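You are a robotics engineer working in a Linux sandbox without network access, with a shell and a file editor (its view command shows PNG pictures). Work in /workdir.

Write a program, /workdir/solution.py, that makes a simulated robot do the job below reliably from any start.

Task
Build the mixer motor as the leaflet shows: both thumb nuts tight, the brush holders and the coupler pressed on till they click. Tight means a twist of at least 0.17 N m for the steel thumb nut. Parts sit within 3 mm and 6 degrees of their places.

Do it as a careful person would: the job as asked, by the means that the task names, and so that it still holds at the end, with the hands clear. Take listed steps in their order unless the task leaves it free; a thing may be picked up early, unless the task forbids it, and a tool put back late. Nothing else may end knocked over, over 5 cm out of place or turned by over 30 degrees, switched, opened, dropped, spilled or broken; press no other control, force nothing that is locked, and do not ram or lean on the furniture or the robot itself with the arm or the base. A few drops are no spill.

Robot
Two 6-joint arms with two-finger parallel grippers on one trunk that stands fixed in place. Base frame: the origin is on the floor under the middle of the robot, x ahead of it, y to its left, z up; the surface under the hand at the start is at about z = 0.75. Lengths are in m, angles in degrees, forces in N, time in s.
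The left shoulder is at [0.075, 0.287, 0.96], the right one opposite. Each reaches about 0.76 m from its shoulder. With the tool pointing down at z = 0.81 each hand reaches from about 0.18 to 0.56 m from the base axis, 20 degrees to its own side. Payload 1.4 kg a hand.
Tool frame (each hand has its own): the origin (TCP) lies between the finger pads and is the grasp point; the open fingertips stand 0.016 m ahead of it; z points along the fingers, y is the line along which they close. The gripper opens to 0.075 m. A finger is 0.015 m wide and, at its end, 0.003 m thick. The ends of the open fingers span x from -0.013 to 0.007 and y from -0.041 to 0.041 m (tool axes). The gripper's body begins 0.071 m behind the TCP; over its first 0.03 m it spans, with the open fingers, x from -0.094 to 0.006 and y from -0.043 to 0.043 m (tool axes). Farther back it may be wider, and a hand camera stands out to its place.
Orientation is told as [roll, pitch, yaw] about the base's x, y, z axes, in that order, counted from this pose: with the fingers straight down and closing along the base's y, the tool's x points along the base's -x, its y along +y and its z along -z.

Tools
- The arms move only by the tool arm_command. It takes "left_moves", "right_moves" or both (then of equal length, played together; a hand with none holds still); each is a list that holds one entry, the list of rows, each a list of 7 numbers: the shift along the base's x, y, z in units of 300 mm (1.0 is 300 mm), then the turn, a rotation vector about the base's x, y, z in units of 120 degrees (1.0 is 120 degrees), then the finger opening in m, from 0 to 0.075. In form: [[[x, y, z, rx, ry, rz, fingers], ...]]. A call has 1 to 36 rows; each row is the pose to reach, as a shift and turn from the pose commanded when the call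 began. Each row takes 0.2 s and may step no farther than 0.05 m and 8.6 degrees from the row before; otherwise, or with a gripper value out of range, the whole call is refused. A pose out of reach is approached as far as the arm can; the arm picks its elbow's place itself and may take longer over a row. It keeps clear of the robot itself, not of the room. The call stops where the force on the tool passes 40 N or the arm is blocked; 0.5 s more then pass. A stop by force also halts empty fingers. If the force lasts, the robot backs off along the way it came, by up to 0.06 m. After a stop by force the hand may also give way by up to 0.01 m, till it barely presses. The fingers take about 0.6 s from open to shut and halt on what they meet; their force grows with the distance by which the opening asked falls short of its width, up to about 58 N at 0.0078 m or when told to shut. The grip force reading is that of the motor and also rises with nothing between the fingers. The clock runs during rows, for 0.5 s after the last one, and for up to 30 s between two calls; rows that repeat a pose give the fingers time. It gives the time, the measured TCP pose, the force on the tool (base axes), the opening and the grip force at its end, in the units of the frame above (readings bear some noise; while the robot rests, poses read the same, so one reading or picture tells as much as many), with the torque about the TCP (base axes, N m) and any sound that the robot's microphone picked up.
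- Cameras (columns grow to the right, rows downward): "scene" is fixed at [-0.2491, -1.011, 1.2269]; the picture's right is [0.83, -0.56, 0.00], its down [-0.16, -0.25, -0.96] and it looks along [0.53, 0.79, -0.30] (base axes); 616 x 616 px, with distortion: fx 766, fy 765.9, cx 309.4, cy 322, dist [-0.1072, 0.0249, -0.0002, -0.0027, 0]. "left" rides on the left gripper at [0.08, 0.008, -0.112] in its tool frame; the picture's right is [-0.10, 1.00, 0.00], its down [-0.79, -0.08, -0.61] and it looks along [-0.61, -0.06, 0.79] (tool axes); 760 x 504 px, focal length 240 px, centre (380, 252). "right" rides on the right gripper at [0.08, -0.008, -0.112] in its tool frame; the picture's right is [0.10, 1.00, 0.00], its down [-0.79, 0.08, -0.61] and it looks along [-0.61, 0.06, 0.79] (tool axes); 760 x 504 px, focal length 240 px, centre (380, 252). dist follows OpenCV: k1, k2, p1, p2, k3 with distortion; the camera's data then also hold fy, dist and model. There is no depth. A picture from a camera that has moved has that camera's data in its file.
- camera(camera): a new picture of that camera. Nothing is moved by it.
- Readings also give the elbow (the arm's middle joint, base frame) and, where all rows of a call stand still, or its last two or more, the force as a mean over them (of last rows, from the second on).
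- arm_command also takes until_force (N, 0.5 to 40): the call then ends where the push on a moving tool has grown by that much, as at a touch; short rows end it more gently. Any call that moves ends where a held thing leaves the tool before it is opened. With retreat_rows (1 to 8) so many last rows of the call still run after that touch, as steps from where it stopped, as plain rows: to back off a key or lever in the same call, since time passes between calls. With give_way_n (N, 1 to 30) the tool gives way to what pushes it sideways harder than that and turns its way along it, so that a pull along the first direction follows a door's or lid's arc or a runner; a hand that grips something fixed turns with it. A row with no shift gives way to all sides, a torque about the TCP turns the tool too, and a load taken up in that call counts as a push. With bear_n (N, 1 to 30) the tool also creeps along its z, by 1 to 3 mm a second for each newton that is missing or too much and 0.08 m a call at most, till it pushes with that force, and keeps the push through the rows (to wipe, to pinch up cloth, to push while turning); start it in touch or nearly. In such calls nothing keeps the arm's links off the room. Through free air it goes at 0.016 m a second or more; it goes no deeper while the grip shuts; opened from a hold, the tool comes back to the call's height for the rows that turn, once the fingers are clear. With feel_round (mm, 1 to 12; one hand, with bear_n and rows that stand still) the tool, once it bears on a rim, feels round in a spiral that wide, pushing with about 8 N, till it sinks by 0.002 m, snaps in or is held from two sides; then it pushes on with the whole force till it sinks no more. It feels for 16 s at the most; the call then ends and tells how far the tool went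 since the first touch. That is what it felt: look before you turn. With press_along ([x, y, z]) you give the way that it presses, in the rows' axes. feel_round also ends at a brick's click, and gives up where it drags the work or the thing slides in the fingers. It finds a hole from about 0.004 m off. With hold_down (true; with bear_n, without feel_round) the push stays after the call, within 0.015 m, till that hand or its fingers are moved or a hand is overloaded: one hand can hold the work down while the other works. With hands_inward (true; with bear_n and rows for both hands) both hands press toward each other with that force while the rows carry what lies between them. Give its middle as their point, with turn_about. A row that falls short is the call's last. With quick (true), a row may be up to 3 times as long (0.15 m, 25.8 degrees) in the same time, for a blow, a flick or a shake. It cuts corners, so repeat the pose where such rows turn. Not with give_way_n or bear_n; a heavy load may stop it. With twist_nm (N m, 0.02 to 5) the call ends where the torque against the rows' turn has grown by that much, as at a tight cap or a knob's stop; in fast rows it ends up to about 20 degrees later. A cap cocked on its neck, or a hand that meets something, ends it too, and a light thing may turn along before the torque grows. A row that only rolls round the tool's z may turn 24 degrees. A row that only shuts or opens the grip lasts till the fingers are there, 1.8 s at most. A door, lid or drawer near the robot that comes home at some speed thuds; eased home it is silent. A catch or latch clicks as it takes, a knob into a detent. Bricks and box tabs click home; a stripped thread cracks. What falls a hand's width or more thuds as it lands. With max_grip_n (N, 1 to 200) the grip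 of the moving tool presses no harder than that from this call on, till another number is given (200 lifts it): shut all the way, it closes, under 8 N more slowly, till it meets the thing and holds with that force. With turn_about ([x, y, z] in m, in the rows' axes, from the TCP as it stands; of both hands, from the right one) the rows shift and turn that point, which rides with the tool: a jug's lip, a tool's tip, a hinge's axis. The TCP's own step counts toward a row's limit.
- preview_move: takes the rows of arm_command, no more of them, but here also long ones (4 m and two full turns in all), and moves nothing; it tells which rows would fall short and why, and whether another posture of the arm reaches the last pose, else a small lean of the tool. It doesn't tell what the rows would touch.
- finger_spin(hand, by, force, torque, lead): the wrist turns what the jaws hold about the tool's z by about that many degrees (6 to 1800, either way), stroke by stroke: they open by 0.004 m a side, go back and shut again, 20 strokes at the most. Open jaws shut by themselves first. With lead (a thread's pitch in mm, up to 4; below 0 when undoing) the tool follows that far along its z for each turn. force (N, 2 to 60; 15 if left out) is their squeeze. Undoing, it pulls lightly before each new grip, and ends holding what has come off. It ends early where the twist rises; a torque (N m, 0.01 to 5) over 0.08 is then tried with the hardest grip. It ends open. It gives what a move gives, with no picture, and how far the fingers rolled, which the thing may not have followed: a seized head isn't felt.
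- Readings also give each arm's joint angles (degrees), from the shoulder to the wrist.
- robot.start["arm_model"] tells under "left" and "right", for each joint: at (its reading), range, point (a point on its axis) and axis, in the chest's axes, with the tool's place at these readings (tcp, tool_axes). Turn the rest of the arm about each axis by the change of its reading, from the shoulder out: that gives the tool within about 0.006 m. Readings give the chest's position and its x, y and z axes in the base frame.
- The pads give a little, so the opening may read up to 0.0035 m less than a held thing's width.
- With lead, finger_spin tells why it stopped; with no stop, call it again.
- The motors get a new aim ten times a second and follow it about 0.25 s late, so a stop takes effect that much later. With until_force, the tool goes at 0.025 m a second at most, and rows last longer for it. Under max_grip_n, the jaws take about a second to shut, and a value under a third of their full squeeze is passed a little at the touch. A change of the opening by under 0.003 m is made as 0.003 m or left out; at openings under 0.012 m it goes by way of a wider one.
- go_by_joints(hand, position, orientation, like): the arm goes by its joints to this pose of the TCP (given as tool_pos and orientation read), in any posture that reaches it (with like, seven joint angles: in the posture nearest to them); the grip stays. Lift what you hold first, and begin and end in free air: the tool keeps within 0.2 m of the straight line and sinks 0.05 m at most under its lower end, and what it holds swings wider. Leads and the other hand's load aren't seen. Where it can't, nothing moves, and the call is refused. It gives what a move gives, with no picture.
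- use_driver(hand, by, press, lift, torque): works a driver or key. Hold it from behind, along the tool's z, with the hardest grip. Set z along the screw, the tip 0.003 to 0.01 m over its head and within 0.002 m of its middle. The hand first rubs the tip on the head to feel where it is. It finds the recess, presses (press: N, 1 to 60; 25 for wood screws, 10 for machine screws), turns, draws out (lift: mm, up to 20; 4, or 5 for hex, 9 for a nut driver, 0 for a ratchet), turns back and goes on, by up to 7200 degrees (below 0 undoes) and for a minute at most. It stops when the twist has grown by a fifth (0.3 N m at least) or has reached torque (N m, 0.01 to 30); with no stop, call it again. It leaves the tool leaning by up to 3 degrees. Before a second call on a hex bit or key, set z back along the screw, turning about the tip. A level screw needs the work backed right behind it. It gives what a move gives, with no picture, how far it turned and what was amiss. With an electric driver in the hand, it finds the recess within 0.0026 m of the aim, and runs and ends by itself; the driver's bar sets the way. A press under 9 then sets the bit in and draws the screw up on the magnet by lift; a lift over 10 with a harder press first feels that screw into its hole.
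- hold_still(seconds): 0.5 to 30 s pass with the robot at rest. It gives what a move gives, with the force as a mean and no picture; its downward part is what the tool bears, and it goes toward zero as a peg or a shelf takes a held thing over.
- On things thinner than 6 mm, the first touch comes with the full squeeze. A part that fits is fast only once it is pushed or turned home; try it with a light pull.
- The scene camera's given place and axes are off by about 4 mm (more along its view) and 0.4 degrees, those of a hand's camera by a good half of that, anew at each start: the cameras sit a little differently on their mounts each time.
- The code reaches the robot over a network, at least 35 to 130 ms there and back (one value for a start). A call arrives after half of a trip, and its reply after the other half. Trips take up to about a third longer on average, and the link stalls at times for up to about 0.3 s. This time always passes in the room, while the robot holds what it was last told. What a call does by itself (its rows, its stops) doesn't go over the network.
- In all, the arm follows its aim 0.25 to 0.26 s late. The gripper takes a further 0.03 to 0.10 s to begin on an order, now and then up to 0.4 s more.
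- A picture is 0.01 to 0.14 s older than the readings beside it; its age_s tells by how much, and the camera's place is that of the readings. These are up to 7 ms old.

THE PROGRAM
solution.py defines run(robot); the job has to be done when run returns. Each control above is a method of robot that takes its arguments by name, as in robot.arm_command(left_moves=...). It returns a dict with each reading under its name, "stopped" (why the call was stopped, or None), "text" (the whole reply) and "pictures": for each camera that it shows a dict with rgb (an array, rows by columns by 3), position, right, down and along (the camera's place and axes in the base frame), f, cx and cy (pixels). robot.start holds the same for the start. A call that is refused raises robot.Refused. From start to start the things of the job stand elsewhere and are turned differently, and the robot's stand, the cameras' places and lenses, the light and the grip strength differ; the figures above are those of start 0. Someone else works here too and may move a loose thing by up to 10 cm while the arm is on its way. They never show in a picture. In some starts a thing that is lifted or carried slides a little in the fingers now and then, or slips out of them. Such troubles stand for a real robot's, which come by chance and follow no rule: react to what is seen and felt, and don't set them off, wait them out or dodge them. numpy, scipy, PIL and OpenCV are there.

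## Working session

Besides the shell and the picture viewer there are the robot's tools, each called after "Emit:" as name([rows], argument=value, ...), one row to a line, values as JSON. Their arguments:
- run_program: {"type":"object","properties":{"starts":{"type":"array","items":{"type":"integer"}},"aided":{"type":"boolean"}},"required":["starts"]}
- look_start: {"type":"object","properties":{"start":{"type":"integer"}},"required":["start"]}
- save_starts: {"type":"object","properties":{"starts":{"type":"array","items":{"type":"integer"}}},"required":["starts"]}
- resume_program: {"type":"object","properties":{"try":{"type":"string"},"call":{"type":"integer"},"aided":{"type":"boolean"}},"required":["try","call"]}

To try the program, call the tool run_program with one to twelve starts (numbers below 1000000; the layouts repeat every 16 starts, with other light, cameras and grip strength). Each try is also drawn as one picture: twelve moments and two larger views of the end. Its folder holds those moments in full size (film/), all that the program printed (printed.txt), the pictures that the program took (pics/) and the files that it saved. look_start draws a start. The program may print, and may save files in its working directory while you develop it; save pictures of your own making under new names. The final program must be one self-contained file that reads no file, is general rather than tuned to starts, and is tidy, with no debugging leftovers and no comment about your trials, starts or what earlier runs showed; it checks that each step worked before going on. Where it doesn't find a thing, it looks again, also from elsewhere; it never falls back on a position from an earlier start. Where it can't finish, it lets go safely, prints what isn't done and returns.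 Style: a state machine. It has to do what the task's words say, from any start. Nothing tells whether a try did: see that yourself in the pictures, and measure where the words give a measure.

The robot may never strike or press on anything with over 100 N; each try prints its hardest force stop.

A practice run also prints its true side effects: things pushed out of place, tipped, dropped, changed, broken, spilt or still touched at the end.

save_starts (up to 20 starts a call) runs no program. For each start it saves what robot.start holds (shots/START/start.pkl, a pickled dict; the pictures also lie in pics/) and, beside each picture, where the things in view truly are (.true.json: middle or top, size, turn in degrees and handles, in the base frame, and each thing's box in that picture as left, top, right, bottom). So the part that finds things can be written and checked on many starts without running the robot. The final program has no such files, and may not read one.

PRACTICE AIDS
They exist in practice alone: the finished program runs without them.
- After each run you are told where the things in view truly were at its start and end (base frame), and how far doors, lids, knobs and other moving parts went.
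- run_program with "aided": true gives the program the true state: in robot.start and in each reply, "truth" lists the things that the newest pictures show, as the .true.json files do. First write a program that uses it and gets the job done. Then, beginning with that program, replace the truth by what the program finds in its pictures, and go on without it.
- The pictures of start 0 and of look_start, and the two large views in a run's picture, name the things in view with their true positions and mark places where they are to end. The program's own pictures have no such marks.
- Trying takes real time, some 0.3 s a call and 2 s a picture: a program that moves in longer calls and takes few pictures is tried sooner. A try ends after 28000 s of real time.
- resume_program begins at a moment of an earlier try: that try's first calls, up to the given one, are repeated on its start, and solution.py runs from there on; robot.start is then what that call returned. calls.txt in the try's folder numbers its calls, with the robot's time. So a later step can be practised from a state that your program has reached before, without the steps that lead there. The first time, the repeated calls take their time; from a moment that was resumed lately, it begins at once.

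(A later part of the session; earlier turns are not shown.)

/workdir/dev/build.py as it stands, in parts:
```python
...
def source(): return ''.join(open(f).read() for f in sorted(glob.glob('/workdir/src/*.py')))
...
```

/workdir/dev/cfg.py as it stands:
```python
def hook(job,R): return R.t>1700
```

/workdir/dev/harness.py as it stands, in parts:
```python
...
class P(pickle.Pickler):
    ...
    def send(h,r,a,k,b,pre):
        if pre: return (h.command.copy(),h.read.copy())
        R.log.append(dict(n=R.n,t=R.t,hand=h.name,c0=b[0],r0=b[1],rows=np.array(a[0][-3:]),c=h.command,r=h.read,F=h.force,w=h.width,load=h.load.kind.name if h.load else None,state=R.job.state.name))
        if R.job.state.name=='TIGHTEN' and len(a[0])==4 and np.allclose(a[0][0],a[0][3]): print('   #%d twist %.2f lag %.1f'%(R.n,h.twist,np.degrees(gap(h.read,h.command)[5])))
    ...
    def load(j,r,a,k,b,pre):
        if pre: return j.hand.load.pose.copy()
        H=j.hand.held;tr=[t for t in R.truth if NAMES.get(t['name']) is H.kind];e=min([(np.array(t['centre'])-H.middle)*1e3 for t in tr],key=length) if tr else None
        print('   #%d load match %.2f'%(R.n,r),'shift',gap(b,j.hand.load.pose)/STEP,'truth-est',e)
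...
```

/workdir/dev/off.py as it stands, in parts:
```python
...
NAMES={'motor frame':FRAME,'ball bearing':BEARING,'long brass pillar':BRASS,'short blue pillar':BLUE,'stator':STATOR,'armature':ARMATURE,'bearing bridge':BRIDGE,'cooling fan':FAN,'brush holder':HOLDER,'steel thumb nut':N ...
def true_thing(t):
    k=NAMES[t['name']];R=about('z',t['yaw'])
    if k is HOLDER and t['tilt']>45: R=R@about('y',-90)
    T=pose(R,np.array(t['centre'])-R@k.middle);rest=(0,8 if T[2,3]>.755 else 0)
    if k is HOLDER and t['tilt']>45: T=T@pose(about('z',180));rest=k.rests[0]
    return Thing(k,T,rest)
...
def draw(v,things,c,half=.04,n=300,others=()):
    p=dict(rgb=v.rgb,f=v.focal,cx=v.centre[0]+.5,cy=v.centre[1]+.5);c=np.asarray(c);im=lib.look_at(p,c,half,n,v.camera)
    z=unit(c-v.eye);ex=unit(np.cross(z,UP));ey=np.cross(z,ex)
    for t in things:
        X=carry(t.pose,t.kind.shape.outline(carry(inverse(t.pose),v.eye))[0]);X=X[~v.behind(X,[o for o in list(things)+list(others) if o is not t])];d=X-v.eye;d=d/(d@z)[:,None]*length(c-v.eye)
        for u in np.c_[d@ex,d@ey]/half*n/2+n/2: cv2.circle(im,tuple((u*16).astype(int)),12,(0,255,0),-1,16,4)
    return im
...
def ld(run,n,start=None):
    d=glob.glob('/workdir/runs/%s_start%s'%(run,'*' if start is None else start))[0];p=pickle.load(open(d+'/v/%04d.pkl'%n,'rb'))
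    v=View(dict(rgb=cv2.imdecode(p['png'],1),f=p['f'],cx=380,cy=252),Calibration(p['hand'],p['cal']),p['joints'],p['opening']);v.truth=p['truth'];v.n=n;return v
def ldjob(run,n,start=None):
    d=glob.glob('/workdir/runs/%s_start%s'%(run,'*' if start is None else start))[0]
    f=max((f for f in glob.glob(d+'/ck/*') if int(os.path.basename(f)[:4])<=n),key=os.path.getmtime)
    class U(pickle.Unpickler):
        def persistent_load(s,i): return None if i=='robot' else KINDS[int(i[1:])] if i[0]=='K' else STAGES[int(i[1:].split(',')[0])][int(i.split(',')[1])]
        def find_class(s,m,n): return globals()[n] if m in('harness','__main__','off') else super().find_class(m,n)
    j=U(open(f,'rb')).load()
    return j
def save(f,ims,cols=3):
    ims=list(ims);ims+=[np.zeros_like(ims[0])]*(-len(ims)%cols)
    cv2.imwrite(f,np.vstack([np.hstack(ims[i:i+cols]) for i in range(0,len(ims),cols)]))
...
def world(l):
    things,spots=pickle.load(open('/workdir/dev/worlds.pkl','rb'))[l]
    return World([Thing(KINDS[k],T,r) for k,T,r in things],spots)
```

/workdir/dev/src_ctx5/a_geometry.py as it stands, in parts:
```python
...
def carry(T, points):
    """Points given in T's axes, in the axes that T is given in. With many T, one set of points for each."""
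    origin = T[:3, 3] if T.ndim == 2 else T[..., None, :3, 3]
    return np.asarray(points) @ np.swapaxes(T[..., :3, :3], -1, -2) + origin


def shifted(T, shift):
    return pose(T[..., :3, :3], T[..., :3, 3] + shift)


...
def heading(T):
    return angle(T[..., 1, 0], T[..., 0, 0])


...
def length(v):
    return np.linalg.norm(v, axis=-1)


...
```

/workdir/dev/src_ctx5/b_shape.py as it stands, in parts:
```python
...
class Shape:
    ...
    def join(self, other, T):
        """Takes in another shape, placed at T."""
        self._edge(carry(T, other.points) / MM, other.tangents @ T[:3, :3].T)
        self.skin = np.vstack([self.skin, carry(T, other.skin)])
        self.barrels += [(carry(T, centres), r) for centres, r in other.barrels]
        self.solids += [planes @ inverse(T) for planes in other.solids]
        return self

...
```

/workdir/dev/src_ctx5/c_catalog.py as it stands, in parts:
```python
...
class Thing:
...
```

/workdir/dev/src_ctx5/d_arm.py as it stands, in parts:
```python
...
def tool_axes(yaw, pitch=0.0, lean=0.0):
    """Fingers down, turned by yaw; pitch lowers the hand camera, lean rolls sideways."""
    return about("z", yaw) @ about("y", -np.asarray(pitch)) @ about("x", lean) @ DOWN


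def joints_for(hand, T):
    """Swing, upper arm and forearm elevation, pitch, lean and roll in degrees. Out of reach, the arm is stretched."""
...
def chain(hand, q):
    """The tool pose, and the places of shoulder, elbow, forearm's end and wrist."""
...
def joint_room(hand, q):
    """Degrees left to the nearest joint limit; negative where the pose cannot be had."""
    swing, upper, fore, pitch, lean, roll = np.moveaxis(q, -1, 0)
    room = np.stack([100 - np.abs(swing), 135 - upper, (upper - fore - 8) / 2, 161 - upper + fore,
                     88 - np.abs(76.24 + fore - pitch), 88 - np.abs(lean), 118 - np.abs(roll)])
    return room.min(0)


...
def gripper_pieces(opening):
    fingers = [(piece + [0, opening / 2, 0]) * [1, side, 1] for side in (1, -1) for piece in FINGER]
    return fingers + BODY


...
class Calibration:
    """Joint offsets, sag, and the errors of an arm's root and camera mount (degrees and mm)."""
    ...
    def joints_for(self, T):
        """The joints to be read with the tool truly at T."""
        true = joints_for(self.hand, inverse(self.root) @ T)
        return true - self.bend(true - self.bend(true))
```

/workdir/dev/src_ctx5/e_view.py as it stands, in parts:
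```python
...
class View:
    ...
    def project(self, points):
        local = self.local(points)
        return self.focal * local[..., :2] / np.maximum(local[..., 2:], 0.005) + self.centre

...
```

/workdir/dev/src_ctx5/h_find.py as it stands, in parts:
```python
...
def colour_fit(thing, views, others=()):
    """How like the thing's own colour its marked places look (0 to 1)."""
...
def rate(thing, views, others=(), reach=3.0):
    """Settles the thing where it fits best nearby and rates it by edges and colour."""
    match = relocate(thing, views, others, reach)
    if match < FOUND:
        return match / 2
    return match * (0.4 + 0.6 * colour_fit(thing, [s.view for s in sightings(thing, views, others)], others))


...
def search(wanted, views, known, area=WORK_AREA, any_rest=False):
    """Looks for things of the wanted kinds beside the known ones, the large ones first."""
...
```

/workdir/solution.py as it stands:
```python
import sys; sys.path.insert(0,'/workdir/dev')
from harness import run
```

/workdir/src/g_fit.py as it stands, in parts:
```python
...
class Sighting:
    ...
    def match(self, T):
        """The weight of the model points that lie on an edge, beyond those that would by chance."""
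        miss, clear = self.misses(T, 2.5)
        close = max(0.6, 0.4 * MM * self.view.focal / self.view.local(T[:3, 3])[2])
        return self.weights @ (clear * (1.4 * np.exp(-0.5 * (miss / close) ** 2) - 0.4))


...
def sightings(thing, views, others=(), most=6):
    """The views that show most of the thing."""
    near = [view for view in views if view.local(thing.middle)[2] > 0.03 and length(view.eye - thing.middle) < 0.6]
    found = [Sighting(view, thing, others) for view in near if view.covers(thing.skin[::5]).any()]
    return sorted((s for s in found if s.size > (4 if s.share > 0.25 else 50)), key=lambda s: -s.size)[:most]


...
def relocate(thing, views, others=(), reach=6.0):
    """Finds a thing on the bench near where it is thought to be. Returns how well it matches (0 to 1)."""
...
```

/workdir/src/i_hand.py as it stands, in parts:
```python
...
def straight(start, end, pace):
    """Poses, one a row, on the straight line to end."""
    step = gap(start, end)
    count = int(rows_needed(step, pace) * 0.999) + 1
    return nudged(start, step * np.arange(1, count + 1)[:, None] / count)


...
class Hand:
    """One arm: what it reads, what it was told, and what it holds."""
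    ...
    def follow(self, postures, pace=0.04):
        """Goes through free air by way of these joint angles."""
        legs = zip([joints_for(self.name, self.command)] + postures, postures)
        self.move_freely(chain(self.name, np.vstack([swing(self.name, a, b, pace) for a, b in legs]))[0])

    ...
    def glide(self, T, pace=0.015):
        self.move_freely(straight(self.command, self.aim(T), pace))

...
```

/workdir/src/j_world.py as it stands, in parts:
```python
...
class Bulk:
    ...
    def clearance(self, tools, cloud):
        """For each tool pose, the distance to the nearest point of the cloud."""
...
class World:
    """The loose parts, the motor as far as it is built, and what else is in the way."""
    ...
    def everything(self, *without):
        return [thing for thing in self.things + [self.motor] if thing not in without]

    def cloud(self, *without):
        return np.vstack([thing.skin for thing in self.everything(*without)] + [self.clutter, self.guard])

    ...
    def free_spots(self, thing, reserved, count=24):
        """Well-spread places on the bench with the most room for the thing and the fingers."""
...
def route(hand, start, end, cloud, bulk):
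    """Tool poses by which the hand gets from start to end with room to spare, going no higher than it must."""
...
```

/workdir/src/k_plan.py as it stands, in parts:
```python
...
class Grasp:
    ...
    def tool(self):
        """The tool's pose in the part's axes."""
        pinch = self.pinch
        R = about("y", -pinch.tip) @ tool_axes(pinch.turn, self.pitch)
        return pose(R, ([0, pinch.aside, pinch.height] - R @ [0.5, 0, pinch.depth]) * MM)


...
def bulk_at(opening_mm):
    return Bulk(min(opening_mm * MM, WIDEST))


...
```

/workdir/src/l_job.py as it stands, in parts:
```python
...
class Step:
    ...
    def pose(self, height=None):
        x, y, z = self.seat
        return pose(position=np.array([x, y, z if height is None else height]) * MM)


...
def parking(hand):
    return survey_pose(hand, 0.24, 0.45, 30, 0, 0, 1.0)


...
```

```bash
cd /workdir; head -c 600 runs/026_start37/calls.txt; echo; cat > /tmp/a.py <<'E'
import glob,re,numpy as np
for d in sorted(glob.glob('/workdir/runs/026_start*')):
    part=''
    for l in open(d+'/out.txt'):
        if ' PICK t' in l: part=' '.join(l.split()[6:11])
        m=re.match(r'\s+#(\d+) load match (\S+) shift \[(.*?)\] truth-est (.*)',l)
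        if m:
            s=np.array(m[3].split(),float);e=np.array(m[4].strip('[] \n').split(),float) if 'None' not in m[4] else np.zeros(3)
            if (np.linalg.norm(s[:3])>1.5 or np.abs(s[3:]).max()>3 or float(m[2])<.3) and int(m[1])<(775 if d.endswith('38') else 560 if d.endswith('39') else 2000): print(d[-2:],m[1],part,m[2],s,e)
E
python3 /tmp/a.py | cut -c1-170 | head -50; cd dev; python3 -c "
from off import *
v=ld('026',170,37)
import collections
T={}
for f in sorted(glob.glob('../runs/026_start37/v/*'))[:70]:
    p=pickle.load(open(f,'rb'))
    for t in p['truth'] or []:
        if 'bearing' in t['name'] and 'ball' in t['name']: T.setdefault(tuple(np.round(t['centre'],2)),[]).append(int(f[-8:-4]))
for k,v in T.items(): print(k,v[0],v[-1])
"
```

```text
1 2.6 s arm_command
2 5.6 s arm_command
3 7.3 s arm_command
4 7.4 s camera
5 9.2 s arm_command
6 9.2 s camera
7 12.4 s arm_command
8 12.4 s camera
9 15.8 s arm_command
10 15.9 s camera
11 19.5 s arm_command
12 19.5 s camera
13 23.1 s arm_command
14 23.1 s camera
15 26.9 s arm_command
16 27.0 s camera
17 30.5 s arm_command
18 30.5 s camera
19 32.4 s arm_command
20 32.5 s camera
21 35.7 s arm_command
22 35.7 s camera
23 37.5 s arm_command
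24 37.6 s camera
25 40.5 s arm_command
26 40.6 s camera
27 42.6 s arm_command
28 44.4 s arm_command
29 44.4 s camera
30 46.2 s arm_command
31 46.2 s camera
32 
32 84 brass pillar right pitch 0 0.66 [-1.81  0.23  4.36  0.04 -0.21  0.  ] [-0.91  1.87  3.57]
33 414 brass pillar right pitch 24 0.77 [-0.76  0.14  3.52 -0.    3.86  0.  ] [-3.21 -2.05  2.25]
33 986 coupler left pitch -12 turn 0.74 [-3.980e+00 -2.300e-01  7.800e-01 -1.000e-02 -1.211e+01 -0.000e+00] [0.87 0.2  0.3 ]
34 212 brass pillar left pitch 4 0.75 [-0.43 -0.18  2.7  -0.01  4.03  0.  ] [-1.43  1.41  2.61]
34 622 coupler left pitch 0 turn 0.76 [ 1.7   0.21 -4.49  0.03 -4.51  0.  ] [ 1.34  3.09 -4.63]
36 380 blue pillar right pitch -8 0.84 [-2.97 -0.    0.05 -0.   -0.21 -0.  ] [ 0.8  -0.57  0.06]
37 274 brush holder left pitch 0 0.26 [ 0.05  0.04 -0.05  0.01  0.02  0.01] [-0.76 -0.68  1.34]
38 165 bearing left pitch 40 turn 0.80 [ 6.44 -0.08  7.78  0.02 19.41 -0.02] [-2.46 -0.98  9.93]
38 167 bearing left pitch 40 turn 0.00 [ 0.  0.  0. -0. -0. -0.] [-4.44  0.98  8.95]
38 387 armature right pitch 16 turn 0.54 [ 3.86  0.04  2.19  0.12  4.27 -0.04] [-1.53  0.83  1.84]
38 431 blue pillar right pitch 28 0.55 [ 1.51 -0.23 -0.23 -0.03  4.25  0.02] [-3.97  1.77  1.89]
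38 738 fan left pitch 24 turn 0.56 [-1.54 -0.27  4.26 -0.15  4.2   0.24] [-0.9   4.26  2.65]
38 761 coupler left pitch -12 turn 0.74 [-4.910e+00 -2.100e-01  4.500e-01 -1.000e-02 -1.616e+01 -0.000e+00] [-0.53 -0.91  2.36]
39 103 brush holder right pitch -44 0.62 [ 3.07 -0.14 -6.07  0.01  0.05 -0.04] [ 1.36 -0.83  0.75]
39 361 blue pillar right pitch 0 0.00 [-0. -0.  0.  0.  0.  0.] [-0.46 -0.59  1.07]Traceback (most recent call last):
  File "<string>", line 3, in <module>
    v=ld('026',170,37)
  File "/workdir/dev/off.py", line 34, in ld
    d=glob.glob('/workdir/runs/%s_start%s'%(run,'*' if start is None else start))[0];p=pickle.load(open(d+'/v/%04d.pkl'%n,'rb'))
                                                                                                   ~~~~^^^^^^^^^^^^^^^^^^^^^^^^
FileNotFoundError: [Errno 2] No such file or directory: '/workdir/runs/026_start37/v/0170.pkl'
```

```bash
cd /workdir; sed -n '/== #4[0-9][0-9] FIT/,/== #489 FIND/p' runs/026_start39/out.txt | cut -c1-230 | tail -32
```

```text
== #421 FIT t=642 real=908 cpu=91 
   #423 load match 0.71 shift [ 0.14  0.19  0.04  0.01 -0.43  0.  ] truth-est [-0.45  0.24  1.46]
   #423 motor match 0.47 shift [-0.04  0.69  0.5   0.01  0.37 -0.2 ] part at [ 41.14  -2.02 138.02]  nut (42.0 -2.0 z0 140.0) t0 y104
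   #425 arrive miss [ 0.25  0.08 -0.96  0.07  0.15  0.2 ]
   #426 load match 0.76 shift [ 0.    0.05  0.03 -0.01 -0.22 -0.  ] truth-est [ 0.99 -0.41  0.55]
   #426 motor match 0.45 shift [-0.62  0.44  0.24  0.02 -0.1   0.11] part at [ 40.09  -0.88 115.63]  nut (41.2 -1.4 z0 117.0) t0 y104
   #427 work (0.002,) at [ 39.11   0.45 103.85] miss [ 0.92  0.29 -3.85 -0.17 -0.16  0.01] F [-0.8 -0.9  1.5]
   #428 load match 0.81 shift [-0.01  0.   -0.04 -0.02 -0.22 -0.  ] truth-est [0.58 0.24 1.3 ]
   #428 motor match 0.49 shift [-0.06 -0.3  -0.26 -0.04  0.11 -0.03] part at [ 39.15   0.75 104.23]  nut (40.4 0.7 z0 106.0) t0 y105
== #428 TIGHTEN t=655 real=935 cpu=91 
   #484 arm_command {'twist_nm': 0.2} stopped in row 14 (right hand): the torque grew by the amount asked; the commanded pose is now the measured one ['stopped in row 14 (right hand): the torque grew by the amount asked; the comma
Setback in TIGHTEN: the right hand has no proper hold
== #488 RECOVER t=853 real=1369 cpu=92 
== #489 FIND t=855 real=1373 cpu=92 
```

```bash
cd /workdir/dev; cat > t21.py <<'E'
from off import *
def carries(run):
    for d in sorted(glob.glob('../runs/%s_start*'%run)):
        s=int(d.split('start')[-1]);cks=[os.path.basename(f)[:-4].split('_',1) for f in sorted(glob.glob(d+'/ck/*'),key=os.path.getmtime)]
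        vs=sorted(int(f[-8:-4]) for f in glob.glob(d+'/v/*'))
        for (a,sa),(n,st),(m,_) in zip(cks,cks[1:],cks[2:]):
            if st in('FIT','SET_DOWN') and sa=='PICK':
                n,m=int(n),int(m);yield s,n,st,max(k for k in vs if k<=n),[k for k in vs if n<k<=m]
if __name__=='__main__':
  for s,n,st,ref,ns in carries('026'):
    j=ldjob('026',n,s);h=j.hand
    if h.load is None or not ns: continue
    out=[]
    for k in [ref]+ns[:2]:
        if st=='SET_DOWN' and k==ns[-1]: break
        v=ld('026',k,s);H=Thing(h.load.kind,v.tool@h.load.pose)
        tr=[t for t in v.truth or [] if NAMES.get(t['name']) is H.kind]
        if not tr: continue
        t=min(tr,key=lambda t:length(H.middle-t['centre']));e=(t['centre']-H.middle)@v.tool[:3,:3]*1e3
        out.append((e,t['tilt']-np.degrees(np.arccos(np.clip(H.pose[2,2],-1,1)))))
    if len(out)>1 and (length(out[1][0]-out[0][0])>2.5 or abs(out[1][1])>2.5): print(s,n,h.load.kind.name,j.move.grasp.pitch,' '.join('%s t%.0f'%(e.round(1),t) for e,t in out))
E
python3 t21.py; python3 -c "
from off import *
T={}
for f in sorted(glob.glob('../runs/026_start37/v/*'))[:90]:
    p=pickle.load(open(f,'rb'))
    for t in p['truth'] or []:
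        if 'bearing' in t['name'] and 'ball' in t['name']: T.setdefault(tuple(np.round(t['centre'],2)),[]).append(int(f[-8:-4]))
for k,v in T.items(): print(np.array(k),v[0],v[-1])
j=ldjob('026',111,37);print([(t.middle) for t in j.world.things if t.kind is BEARING])
"
```

```text
33 215 brush holder 90 [-0.  -2.2 -0. ] t0 [ 0.8  0.  -1.2] t0
33 235 brush holder 56 [0.6 1.3 0.4] t0 [-0.4 -1.  -0.5] t0
33 525 blue pillar -12 [-0.4  1.3 -0.1] t-0 [-2.2 -0.6 -0.3] t-0 [-0.8 -1.4  0.2] t0
33 930 fan -12 [ 0.3 -0.8 -0.8] t-0 [0.3 1.3 0.6] t-1 [1.1 1.5 0.7] t1
36 138 brush holder 56 [-0.7 -0.2 -0.5] t0 [ 1.4  0.6 -1.7] t-0
36 206 brush holder 56 [ 0.6 -0.6  0.3] t0 [-0.6  1.4 -0.8] t-0
36 356 blue pillar -4 [-1.3  0.7 -0.1] t-0 [ 1.  -0.7 -0. ] t-0 [ 1.1 -0.5  0.5] t-0
38 197 brush holder 56 [ 0.7 -1.6  0.4] t0 [-0.6  0.9 -0.1] t0
38 248 brush holder -4 [-1.6  0.2 -0.3] t-1 [ 1.4 -0.3  2. ] t-1
38 266 brush holder 56 [ 1.1 -1.2  0.7] t0 [-1.7  1.3  0.3] t0
38 429 blue pillar 28 [ 6.  -0.2 -3.2] t-0 [ 3.7  1.  -3.5] t0 [ 2.7 -0.5 -2.7] t-0
39 101 brush holder -44 [ 4.4  2.4 -4.7] t0 [ 2.8  1.3 -7.1] t2
39 179 brush holder 56 [-1.  -0.  -0.7] t0 [0.8 1.3 0.5] t-0
39 397 bridge 0 [-0.6  0.3 -0.3] t-0 [ 1.6  1.3 -1.1] t-0 [ 1.5  0.4 -1.1] t0
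39 558 thumb nut 0 [-1.1 -0.9  0. ] t-0 [ 0.1 -0.3  5. ] t1 [-0.4 -0.   5.7] t1
[0.56 0.34 0.76] 4 182
[0.64 0.01 0.76] 4 109
[0.62 0.   0.76] 114 270
[0.46 0.12 0.88] 185 185
[0.46 0.12 0.79] 187 187
[0.46 0.12 0.78] 189 189
[0.46 0.12 0.77] 192 270
[array([ 0.61, -0.19,  0.76])]
```

```bash
cd /workdir/dev; cat > t22.py <<'E'
from off import *
j=ldjob('026',111,37);b=[t for t in j.world.things if t.kind is BEARING][0]
V=[ld('026',int(f[-8:-4]),37) for f in sorted(glob.glob('../runs/026_start37/v/*'))[:24]]
T={(t['name'],tuple(t['centre'])):t for v in V for t in v.truth or []}
print([(k) for k in T if length(np.array(k[1])-b.middle)<.08], b.rest)
print([(t.kind.name,t.middle) for t in j.world.things if length(t.middle-b.middle)<.08])
S=sightings(b,V,j.world.things)
print(rate(Thing(b.kind,b.pose),V,j.world.everything(b)),colour_fit(b,[s.view for s in S]))
g=true_thing([t for k,t in T.items() if k[0]=='ball bearing' and k[1][1]>.3][0]);S2=sightings(g,V,j.world.things)
print(relocate(g,V,j.world.things),rate(g,V,j.world.things),colour_fit(g,[s.view for s in S2]),[(t.kind.name,t.middle) for t in j.world.things if length(t.middle-g.middle)<.08])
save('/tmp/a.png',[draw(s.view,[b],b.middle,.05,250) for s in S[:4]]+[draw(s.view,[g],g.middle,.05,250) for s in S2[:4]],4)
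E
python3 t22.py
```

```text
[('steel thumb nut', (0.656, -0.228, 0.757))] (0, 8)
[('peg board', array([ 0.59, -0.12,  0.76])), ('thumb nut', array([ 0.66, -0.23,  0.76])), ('bearing', array([ 0.61, -0.19,  0.76]))]
0.0 0.5
0.2569094725247805 0.1239149467107597 0.07925740891346816 []
```

View /tmp/a.png

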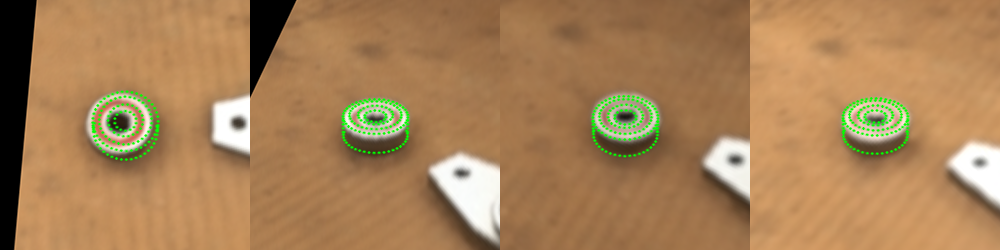

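```bash
cd /workdir/dev; cat > t23.py <<'E'
from t21 import *
res={}
for s,n,st,ref,ns in carries('026'):
    j=ldjob('026',n,s);h=j.hand
    if h.load is None or not ns: continue
    out=[]
    a=ld('026',ref,s);H=Thing(h.load.kind,a.tool@h.load.pose)
    m=np.zeros(a.rgb.shape[:2],np.uint8);cv2.fillConvexPoly(m,cv2.convexHull(a.project(H.skin).round().astype(np.int32)),255);m=cv2.dilate(m,np.ones((3,3)))
    g=np.full_like(m,255)
    for piece in gripper_pieces(a.opening):
        c=a.project(carry(a.tool,np.maximum(piece,[-1,-1,-.15])));cv2.fillConvexPoly(g,cv2.convexHull(c.round().astype(np.int32)),0)
    m&=cv2.erode(g,np.ones((5,5)));y,x=np.nonzero(m)
    if len(y)<30: continue
    y0,y1,x0,x1=y.min(),y.max()+1,x.min(),x.max()+1
    def G(v): return cv2.GaussianBlur(np.log(v.rgb.astype(np.float32).mean(2)+30),(0,0),.7)-cv2.GaussianBlur(np.log(v.rgb.astype(np.float32).mean(2)+30),(0,0),2)
    for k in ns[:3]:
        if st=='SET_DOWN' and k==ns[-1]: break
        b=ld('026',k,s);P=np.pad(G(b),20);r=cv2.matchTemplate(P[y0+5:y1+35,x0+5:x1+35],G(a)[y0:y1,x0:x1],cv2.TM_CCORR_NORMED,mask=m[y0:y1,x0:x1]);i=np.unravel_index(r.argmax(),r.shape)
        out.append((i[1]-15,i[0]-15,round(float(r.max()),2)))
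    res.setdefault(s,[]).append((n,h.load.kind.name[:5],out))
for s in res:
    print(s,len(res[s]),[(n,k,[(int(a),int(b),c) for a,b,c in o]) for n,k,o in res[s] if any(max(abs(a),abs(b))>0 for a,b,c in o)])
E
python3 t23.py
```

```text
32 3 [(82, 'brass', [(0, -1, 0.91)]), (117, 'beari', [(0, -11, 0.33), (0, 0, 0.56), (0, 0, 0.61)])]
33 22 [(235, 'brush', [(0, 1, 0.39)]), (300, 'brush', [(0, 1, 0.4)]), (426, 'brass', [(2, -15, 0.26), (2, -5, 0.23), (3, -14, 0.28)]), (638, 'thumb', [(-1, 0, 0.47), (-1, 0, 0.46), (-1, 0, 0.52)])]
34 18 [(79, 'brush', [(0, 2, 0.68)]), (155, 'brush', [(0, 2, 0.46)])]
35 2 []
36 16 [(138, 'brush', [(0, -3, 0.32)]), (161, 'brush', [(-1, 0, 0.81), (-1, 0, 0.73), (-1, 0, 0.85)]), (206, 'brush', [(-1, 7, 0.3)]), (378, 'blue ', [(0, 4, 0.79), (0, 4, 0.82), (0, 4, 0.79)])]
37 6 [(226, 'brush', [(-1, 0, 0.39)]), (245, 'brush', [(1, 3, 0.54)])]
38 22 [(197, 'brush', [(0, 2, 0.33)]), (266, 'brush', [(0, 2, 0.3)]), (457, 'bridg', [(-3, -5, 0.12), (0, -5, 0.13), (-2, -1, 0.15)])]
39 16 [(101, 'brush', [(0, 2, 0.54)]), (179, 'brush', [(0, -4, 0.21)]), (558, 'thumb', [(0, -5, 0.65), (0, -5, 0.69), (0, -5, 0.73)])]
```

```bash
cd /workdir/dev; sed -n '/== #42[0-9] PICK/,+8p' ../runs/026_start38/out.txt | cut -c1-200;  sed -n '/== #9[0-9] PICK/,+9p' ../runs/026_start39/out.txt | cut -c1-200; cat > t24.py <<'E'
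from off import *
ims=[]
for s,n in((38,429),(39,101)):
    vs=[k for k in sorted(int(f[-8:-4]) for f in glob.glob('../runs/026_start%d/v/*'%s)) if k<=n][-2:]
    j0=ldjob('026',n-1,s);j=ldjob('026',n,s);t0=j0.move.source.thing;t1=j.move.source.thing
    for k in vs:
        v=ld('026',k,s);tr=min([t for t in v.truth if NAMES.get(t['name']) is t0.kind],key=lambda t:length(t0.middle-t['centre']));print(k,tr['centre'],tr['tilt'],tr['yaw'],t0.middle*1e3,t1.middle*1e3,heading(t0.pose),heading(t1.pose))
        ims+=[draw(v,[],t0.middle,.03,300),draw(v,[t1],t0.middle,.03,300)]
save('/tmp/a.png',ims,4)
E
python3 t24.py
```

```text
== #92 PICK t=168 real=241 cpu=45 brush holder right pitch -44 turn 0 cost 12.4 -> (array([ 0.3 , -0.43,  0.76]), (0, 0))
   #96 arrive miss [-0.39 -0.95 -0.58  0.05 -0.13 -0.22]
   #98 arrive miss [ 0.19 -0.16 -0.93  0.13 -0.02 -0.1 ]
   #99 fingers 21.0 -> 29.8 50.0
== #101 SET_DOWN t=194 real=263 cpu=46 
   #103 load match 0.62 shift [ 3.07 -0.14 -6.07  0.01  0.05 -0.04] truth-est [ 1.36 -0.83  0.75]
   #109 fingers 48.0 -> 47.8 0.2
== #111 PLAN t=205 real=279 cpu=46 
== #111 PICK t=205 real=286 cpu=53 brush holder right pitch 0 turn 90 cost 0.9 -> (0, -28, 21)
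   #114 arrive miss [-0.31  0.84 -1.01 -0.03  0.17 -0.06]
420 [0.644, -0.257, 0.76] 0 177.0 [ 643.51 -257.37  759.93] [ 649.74 -259.57  760.  ] -21.18340885844195 -21.172139737936302
428 [0.643, -0.259, 0.76] 0 178.0 [ 643.51 -257.37  759.93] [ 649.74 -259.57  760.  ] -21.18340885844195 -21.172139737936302
95 [0.314, -0.473, 0.758] 90 -68.0 [ 314.27 -473.3   757.9 ] [ 313.97 -479.88  757.9 ] -80.6285920308555 112.89035069787086
100 [0.314, -0.473, 0.758] 90 -108.0 [ 314.27 -473.3   757.9 ] [ 313.97 -479.88  757.9 ] -80.6285920308555 112.89035069787086
```

View /tmp/a.png

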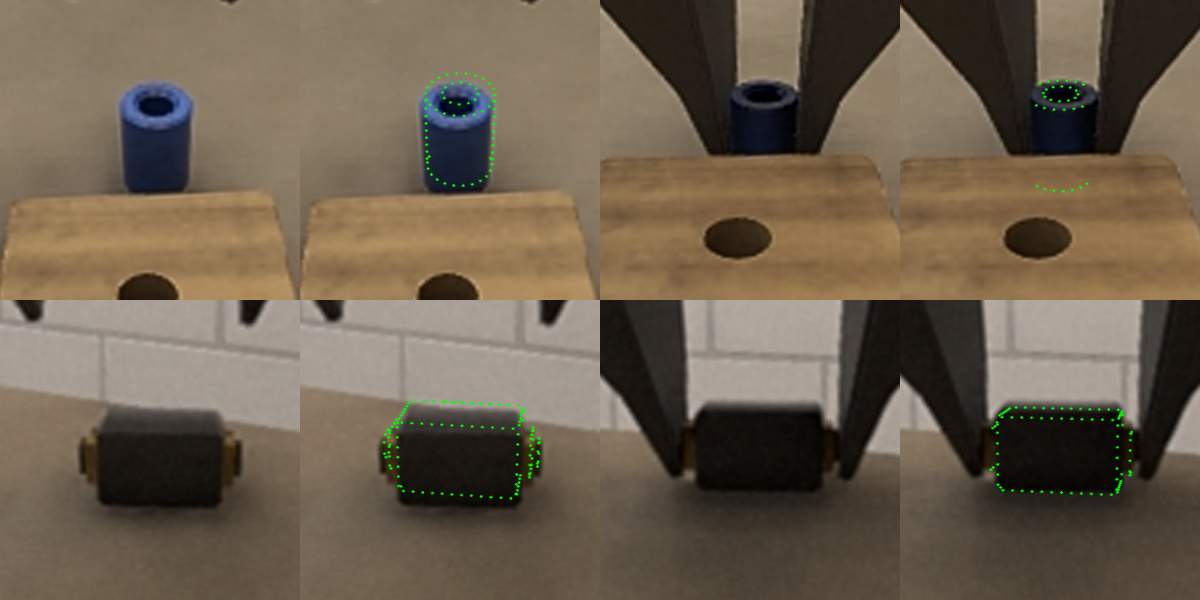

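```bash
cd /workdir/dev; cat > exp_k.py <<'E'
from harness import *
def run(robot):
    start=int(os.getcwd().split('start')[-1].split('_')[0]);things,spots=pickle.load(open('/workdir/dev/worlds.pkl','rb'))[start%16]
    W=World([Thing(KINDS[k],T,r) for k,T,r in things],spots);cal={h:Calibration(h) for h in SIDES};H={h:Hand(robot,h,cal) for h in SIDES};log=[]
    for h in H.values():
        def note(reply,h=h,f=h.note): f(reply);h.reply=reply
        h.note=note;h.opening=0;h.follow([joints_for(h.name,parking(h.name))])
    def rec(h,tag):
        log.append(dict(tag=tag,hand=h.name,c=h.command,r=h.read,F=h.force,M=np.array(h.reply[h.name+'_torque']),q=h.reply[h.name+'_joint angles']))
    S=np.array(W.free_spots(Thing(NUT,pose()),[],40));cloud=W.cloud();rng=np.random.default_rng(start)
    for h in H.values():
        done=0
        for k in range(300):
            s=S[rng.integers(len(S))];T=pose(tool_axes(rng.uniform(-150,150),rng.uniform(-25,25),0),[*s,BENCH+.016])
            if min(joint_room(h.name,joints_for(h.name,shifted(T,z*UP))) for z in(-.05,.05))<14 or bulk_at(0).clearance(T[None],cloud)[0]<.022: continue
            h.follow(list(cal[h.name].joints_for(route(h.name,h.tool,shifted(T,.04*UP),cloud,bulk_at(0)))));rec(h,'air')
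            h.glide(shifted(T,.008*UP));rec(h,'air')
            for d in (4,12,22,32,42,22,4):
                if not h.send(straight(h.command,h.aim(shifted(T,-d*MM*UP)),.004)): break
                h.send(np.array([h.command]*3));rec(h,'p%d'%d)
            h.glide(shifted(T,.04*UP));rec(h,'air');done+=1
            if done==3: break
        h.follow(list(cal[h.name].joints_for(route(h.name,h.tool,parking(h.name),cloud,bulk_at(0)))))
    pickle.dump(log,open('k.pkl','wb'))
E
cd ..; printf "import sys; sys.path.insert(0,'/workdir/dev')\nfrom exp_k import run\n" > solution.py
```

```text
(no output)
```

Emit:
run_program(starts=[1,4,7], aided=true)

```text
start 1: the program ran to its end; ended at 158 s after 110 calls; force stops 0; side effects: none; picture: runs/027_start1/film.png
truly, at the start (base frame, m): motor frame middle [0.529, -0.022, 0.804], turned 167.0 degrees; ball bearing middle [0.399, 0.271, 0.755], turned -171.0 degrees; ball bearing middle [0.581, 0.128, 0.755], turned -88.0 degrees; long brass pillar middle [0.619, -0.279, 0.769], turned 1.0 degrees; short blue pillar middle [0.408, -0.398, 0.76], turned -12.0 degrees; long brass pillar middle [0.429, -0.119, 0.769], turned 81.0 degrees; short blue pillar middle [0.402, -0.001, 0.76], turned 80.0 degrees; stator middle [0.474, 0.169, 0.766], turned -113.0 degrees; armature middle [0.467, -0.357, 0.811], turned 171.0 degrees; bearing bridge middle [0.427, 0.382, 0.756], turned 2.0 degrees; cooling fan middle [0.341, 0.041, 0.759], turned -66.0 degrees; brush holder middle [0.483, -0.269, 0.758], turned 138.0 degrees; steel thumb nut middle [0.446, -0.16, 0.757], turned 106.0 degrees; brush holder middle [0.6, -0.231, 0.758], turned -122.0 degrees; steel thumb nut middle [0.393, -0.239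, 0.757], turned -35.0 degrees; black coupler middle [0.592, 0.268, 0.759], turned -148.0 degrees
truly, at the end (base frame, m): motor frame middle [0.529, -0.022, 0.804], turned 167.0 degrees; ball bearing middle [0.399, 0.271, 0.755], turned -171.0 degrees; ball bearing middle [0.581, 0.128, 0.755], turned -88.0 degrees; long brass pillar middle [0.619, -0.279, 0.769], turned 1.0 degrees; short blue pillar middle [0.408, -0.398, 0.76], turned -12.0 degrees; long brass pillar middle [0.429, -0.119, 0.769], turned 81.0 degrees; short blue pillar middle [0.402, -0.001, 0.76], turned 80.0 degrees; stator middle [0.474, 0.169, 0.766], turned -113.0 degrees; armature middle [0.467, -0.357, 0.811], turned 171.0 degrees; bearing bridge middle [0.427, 0.382, 0.756], turned 2.0 degrees; cooling fan middle [0.341, 0.041, 0.759], turned -66.0 degrees; brush holder middle [0.483, -0.269, 0.758], turned 138.0 degrees; steel thumb nut middle [0.446, -0.16, 0.757], turned 106.0 degrees; brush holder middle [0.6, -0.231, 0.758], turned -122.0 degrees; steel thumb nut middle [0.393, -0.239, 0.757], turned -35.0 degrees; black coupler middle [0.592, 0.268, 0.759], turned -148.0 degrees

start 4: the program ran to its end; ended at 163 s after 110 calls; force stops 0; side effects: none; picture: runs/027_start4/film.png
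truly, at the start (base frame, m): motor frame middle [0.505, -0.095, 0.804], turned 88.0 degrees; ball bearing middle [0.422, 0.105, 0.755], turned 98.0 degrees; ball bearing middle [0.508, 0.088, 0.755], turned 171.0 degrees; long brass pillar middle [0.519, -0.25, 0.777], turned 62.0 degrees; short blue pillar middle [0.578, -0.342, 0.76], turned -109.0 degrees; long brass pillar middle [0.611, -0.177, 0.769], turned 140.0 degrees; short blue pillar middle [0.601, -0.267, 0.76], turned -141.0 degrees; stator middle [0.358, -0.116, 0.766], turned 29.0 degrees; armature middle [0.375, -0.289, 0.811], turned -117.0 degrees; bearing bridge middle [0.535, 0.281, 0.756], turned -14.0 degrees; cooling fan middle [0.56, 0.153, 0.759], turned 178.0 degrees; brush holder middle [0.6, -0.112, 0.758], turned -74.0 degrees; steel thumb nut middle [0.474, 0.025, 0.757], turned 165.0 degrees; brush holder middle [0.404, 0.019, 0.758], turned -154.0 degrees; steel thumb nut middle [0.415, -0.322, 0.757], turned 123.0 degrees; black coupler middle [0.587, 0.017, 0.759], turned -178.0 degrees
truly, at the end (base frame, m): motor frame middle [0.505, -0.095, 0.804], turned 88.0 degrees; ball bearing middle [0.422, 0.105, 0.755], turned 98.0 degrees; ball bearing middle [0.508, 0.088, 0.755], turned 171.0 degrees; long brass pillar middle [0.519, -0.25, 0.777], turned 62.0 degrees; short blue pillar middle [0.578, -0.342, 0.76], turned -109.0 degrees; long brass pillar middle [0.611, -0.177, 0.769], turned 140.0 degrees; short blue pillar middle [0.601, -0.267, 0.76], turned -141.0 degrees; stator middle [0.348, -0.212, 0.766], turned 27.0 degrees; armature middle [0.375, -0.289, 0.811], turned -117.0 degrees; bearing bridge middle [0.535, 0.281, 0.756], turned -14.0 degrees; cooling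 fan middle [0.56, 0.153, 0.759], turned 178.0 degrees; brush holder middle [0.6, -0.112, 0.758], turned -74.0 degrees; steel thumb nut middle [0.474, 0.025, 0.757], turned 165.0 degrees; brush holder middle [0.404, 0.019, 0.758], turned -154.0 degrees; steel thumb nut middle [0.415, -0.322, 0.757], turned 123.0 degrees; black coupler middle [0.587, 0.017, 0.759], turned -178.0 degrees

start 7: the program ran to its end; ended at 152 s after 102 calls; force stops 1, the hardest at 43 N; side effects: none; picture: runs/027_start7/film.png
truly, at the start (base frame, m): motor frame middle [0.367, -0.063, 0.804], turned 41.0 degrees; ball bearing middle [0.404, 0.313, 0.755], turned -7.0 degrees; ball bearing middle [0.45, 0.12, 0.755], turned 18.0 degrees; long brass pillar middle [0.308, 0.069, 0.769], turned -54.0 degrees; short blue pillar middle [0.29, -0.353, 0.76], turned 157.0 degrees; long brass pillar middle [0.454, -0.316, 0.769], turned 35.0 degrees; short blue pillar middle [0.34, -0.274, 0.76], turned 137.0 degrees; stator middle [0.338, 0.144, 0.766], turned -163.0 degrees; armature middle [0.309, -0.203, 0.811], turned 16.0 degrees; bearing bridge middle [0.208, -0.029, 0.756], turned 43.0 degrees; cooling fan middle [0.196, 0.13, 0.759], turned -66.0 degrees; brush holder middle [0.45, -0.246, 0.758], turned -165.0 degrees; steel thumb nut middle [0.452, -0.194, 0.757], turned 95.0 degrees; brush holder middle [0.314, -0.473, 0.758], turned -68.0 degrees; steel thumb nut middle [0.253, -0.227, 0.757], turned 34.0 degrees; black coupler middle [0.431, 0.177, 0.759], turned 72.0 degrees
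truly, at the end (base frame, m): motor frame middle [0.367, -0.063, 0.804], turned 41.0 degrees; ball bearing middle [0.404, 0.313, 0.755], turned -7.0 degrees; ball bearing middle [0.45, 0.12, 0.755], turned 18.0 degrees; long brass pillar middle [0.308, 0.069, 0.769], turned -54.0 degrees; short blue pillar middle [0.29, -0.353, 0.76], turned 157.0 degrees; long brass pillar middle [0.454, -0.316, 0.769], turned 35.0 degrees; short blue pillar middle [0.34, -0.274, 0.76], turned 137.0 degrees; stator middle [0.338, 0.144, 0.766], turned -163.0 degrees; armature middle [0.309, -0.203, 0.811], turned 16.0 degrees; bearing bridge middle [0.208, -0.029, 0.756], turned 43.0 degrees; cooling fan middle [0.196, 0.13, 0.759], turned -66.0 degrees; brush holder middle [0.45, -0.246, 0.758], turned -165.0 degrees; steel thumb nut middle [0.452, -0.194, 0.757], turned 95.0 degrees; brush holder middle [0.314, -0.473, 0.758], turned -68.0 degrees; steel thumb nut middle [0.253, -0.227, 0.757], turned 34.0 degrees; black coupler middle [0.431, 0.177, 0.759], turned 72.0 degrees
```

```bash
cd /workdir/dev; cat > t25.py <<'E'
from off import *
def jac(hand,q):
    T=chain(hand,q)[0];return (gap(T,chain(hand,q+1e-3*np.eye(6))[0])/np.radians(1e-3)).T
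C=np.eye(6);C[1:4,1:4]=np.tril(np.ones((3,3)))  # q = C @ motor joints
for s in(1,4,7):
    L=pickle.load(open('../runs/027_start%d/k.pkl'%s,'rb'))
    for hand in SIDES:
        A=[]
        for l in L:
            if l['hand']!=hand: continue
            q,qc=joints_for(hand,l['r']),joints_for(hand,l['c']);J=jac(hand,q)@C
            A.append(np.r_[np.radians(np.linalg.solve(C,qc-q)),-J.T@np.r_[l['F'],l['M']]])
        A=np.array(A);out=[]
        for i in range(6):
            p=np.polyfit(A[:,i],A[:,6+i],1);out.append('%.0f %+.2f(%.2f)'%(p[0],p[1],np.std(np.polyval(p,A[:,i])-A[:,6+i])))
        print(s,hand,len(A),' | '.join(out))
for l in L[:20]: print(l['tag'],gap(l['r'],l['c'])/STEP,l['F'],l['M'],(l['r'][:3,3]*1e3).round(1))
E
python3 t25.py
```

```text
1 left 30 72 -0.06(0.22) | 69 +0.08(0.45) | 72 -0.28(0.38) | 13 +0.03(0.27) | 11 -0.01(0.15) | 12 +0.01(0.05)
1 right 30 81 -0.07(0.22) | 74 -0.13(0.52) | 76 -0.18(0.55) | 10 -0.05(0.31) | 9 -0.07(0.15) | 9 +0.00(0.08)
4 left 30 50 +0.05(0.28) | 68 -0.02(0.32) | 43 -0.55(0.49) | 14 +0.03(0.21) | 9 +0.00(0.11) | 11 +0.03(0.05)
4 right 30 12 -0.03(0.24) | 73 -0.14(0.46) | 78 -0.15(0.53) | 10 -0.01(0.29) | 8 -0.06(0.11) | 10 +0.02(0.07)
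7 left 30 69 -0.02(0.27) | 70 -0.25(0.54) | 77 -0.07(0.29) | 10 -0.01(0.32) | 11 +0.06(0.14) | 7 -0.00(0.05)
7 right 27 34 +0.06(0.42) | 72 -0.49(0.67) | 44 -0.77(0.40) | 12 +0.24(0.28) | 9 +0.01(0.13) | 6 +0.02(0.08)
air [ 1.16 -0.68 -1.6   0.12  0.17 -0.18] [-3.4  2.4  0. ] [-0.01  0.01 -0.01] [367.3  62.2 808.2]
air [ 0.05  0.32 -1.69  0.09 -0.01  0.05] [-0.3  0.7  1.2] [ 0.03  0.03 -0.05] [368.3  60.8 775.6]
p4 [-1.47  0.79 -6.11  0.21  0.27 -0.  ] [-1.1  0.3  3.3] [-0.04 -0.02  0.02] [369.7  60.5 767.6]
p12 [ -1.33   1.15 -13.22   0.33   0.34  -0.  ] [-0.5  0.2  5.9] [-0.02 -0.04  0.01] [369.5  60.1 766.7]
p22 [ -1.41   0.91 -22.43   0.3    0.25  -0.  ] [-0.5  1.9  9.6] [ 0.02 -0.07  0.05] [369.5  60.3 765.9]
p32 [ -1.68   1.06 -31.74   0.22  -0.04  -0.  ] [-1.6  1.6 13.7] [ 0.02 -0.05  0.02] [369.7  60.1 765.2]
p42 [ -1.66   1.02 -40.94   0.19  -0.13  -0.  ] [-1.4  1.2 16.5] [ 0.1  -0.08  0.03] [369.6  60.1 764.4]
p22 [ -1.21   1.31 -22.73   0.29  -0.16   0.1 ] [ 1.  -0.2  9.9] [ 0.02  0.04 -0.02] [369.3  59.9 766.2]
p4 [-1.37  0.79 -6.11  0.31 -0.07  0.1 ] [ 0.7 -1.2  2.9] [ 0.04  0.02 -0.03] [369.6  60.5 767.6]
air [ 0.56 -0.1   2.13  0.13 -0.33  0.1 ] [ 0.9 -0.1 -0.5] [-0.01 -0.01 -0.02] [368.   61.6 803.4]
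air [-1.57  0.63 -1.38 -0.07  0.24  0.03] [ 0.4 -0.6  1.4] [0.03 0.   0.02] [237.8  61.  808.7]
air [-0.96 -0.49 -1.64 -0.04  0.26 -0.04] [-0.3  0.2  0.9] [0.   0.02 0.02] [236.4  62.2 776.5]
p4 [-1.78  0.37 -4.73 -0.01  0.44 -0.07] [ 0.8 -0.3  3. ] [-0.03 -0.04  0.04] [236.9  61.  767.1]
p12 [ -2.27   1.14 -11.94   0.05   0.53  -0.07] [ 0.7 -0.1  7. ] [ 0.   -0.05  0.01] [237.3  60.2 766.3]
p22 [ -2.57   1.6  -20.95  -0.06   0.36  -0.07] [ 0.7  0.1 11.9] [ 0.01 -0.1  -0.04] [237.5  59.7 765.3]
p32 [ -2.48   1.75 -30.25  -0.37   0.08  -0.05] [ 0.3 -0.8 17.9] [ 0.03 -0.1  -0.04] [237.3  59.5 764.6]
p42 [ -2.49   1.81 -39.56  -0.7   -0.41  -0.05] [ 3.9 -0.3 22.3] [ 0.04 -0.12 -0.01] [237.2  59.4 763.9]
p22 [ -2.77   1.6  -20.95  -0.32  -0.19   0.02] [ 2.9 -1.9 13.2] [ 0.01 -0.03  0.01] [237.7  59.7 765.3]
p4 [-1.78  0.67 -4.73 -0.07 -0.    0.  ] [ 1.6 -1.4  3.1] [0.04 0.04 0.03] [236.9  60.7 767.1]
air [ 0.87 -2.24  3.51 -0.32 -0.2   0.02] [ 0.3 -0.6 -1.1] [ 0.   -0.04 -0.01] [234.7  63.8 802.9]
```

```bash
cd /workdir; printf "import sys; sys.path.insert(0,'/workdir/dev')\nfrom harness import run\n" > solution.py
cat > dev/gates.py <<'E'
import sys,glob,re,collections
R=collections.defaultdict(list)
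for d in sorted(glob.glob('/workdir/runs/%s_start*'%sys.argv[1])):
    cur=None;seek=False;seen=set()
    for l in open(d+'/out.txt'):
        if ' PICK t' in l: part=' '.join(l.split()[6:8]).replace(' left','').replace(' right','');new=True
        if l.startswith('=='):
            cur=None
            if ' FIT ' in l and new: cur=[];R[part].append((d[-2:],cur));new=False
        if cur is None: continue
        m=re.search(r'work \((0\.\d+),.*?\)',l)
        if m: seek=True
        if 'snap' in l: cur.append('SNAP')
        m=re.search(r'motor match .* z0 (\S+)\)',l)
        if m and seek: cur.append('%.0f'%float(m[1]));seek=False
for k,v in R.items(): print(k,'|',' | '.join(s+':'+','.join(c) for s,c in v))
E
python3 dev/gates.py 026
```

```text
bearing | 32:23,24,23,23,23,23,23,23 | 33:22 | 33:132,103,103,105,102,102,102,102,102 | 34:22 | 34:19,19 | 35:24,23,23,23,23,24,23,23 | 36:22 | 37: | 37:22 | 38:22,23,24,23,23,23,28 | 38:19,19 | 39:22
brush holder | 33:28,SNAP,20 | 33:30,30,30,30,28,SNAP,20 | 34:28,SNAP,20 | 34:30,28,SNAP,20 | 36:28,SNAP,22 | 36:22,22,SNAP,22 | 37:30,28,SNAP,20 | 38:28,SNAP,22 | 38:28,SNAP,20 | 39:30,30,30,28,SNAP,20 | 39:20,20,20,20,20,20,20,SNAP,20
brass pillar | 33: | 33: | 33:101 | 33:98 | 34:98 | 34:14 | 36:99 | 36:101 | 38:98 | 38:14 | 39:98 | 39:14
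stator | 33:90 | 34:90 | 36:102,94 | 38:96 | 39:90
armature | 33:72,36,22 | 34:74,36,22 | 36:72,38,20 | 38:74,38,28 | 39:72,36,20
blue pillar | 33:101 | 33:102 | 34:100 | 34:72 | 36:100 | 36:99 | 38:102 | 38:108,108,105 | 39:99 | 39:100
bridge | 33: | 33: | 33:132,100 | 34:132,96 | 36:130,96 | 38:132,96 | 39:132,98
thumb nut | 33:106 | 33:106 | 34:106 | 34:100 | 36:106 | 36: | 38:106 | 38:106 | 39:106 | 39:100,100,100,100,100,100,100,100
fan | 33:132 | 34:131 | 38:139
coupler | 33:132,131,131,130,136,142,142,136,142,138 | 34:131,131,141,SNAP,129 | 38:143,143,143,143,143,142,143,143,142,143,144,143,143
```

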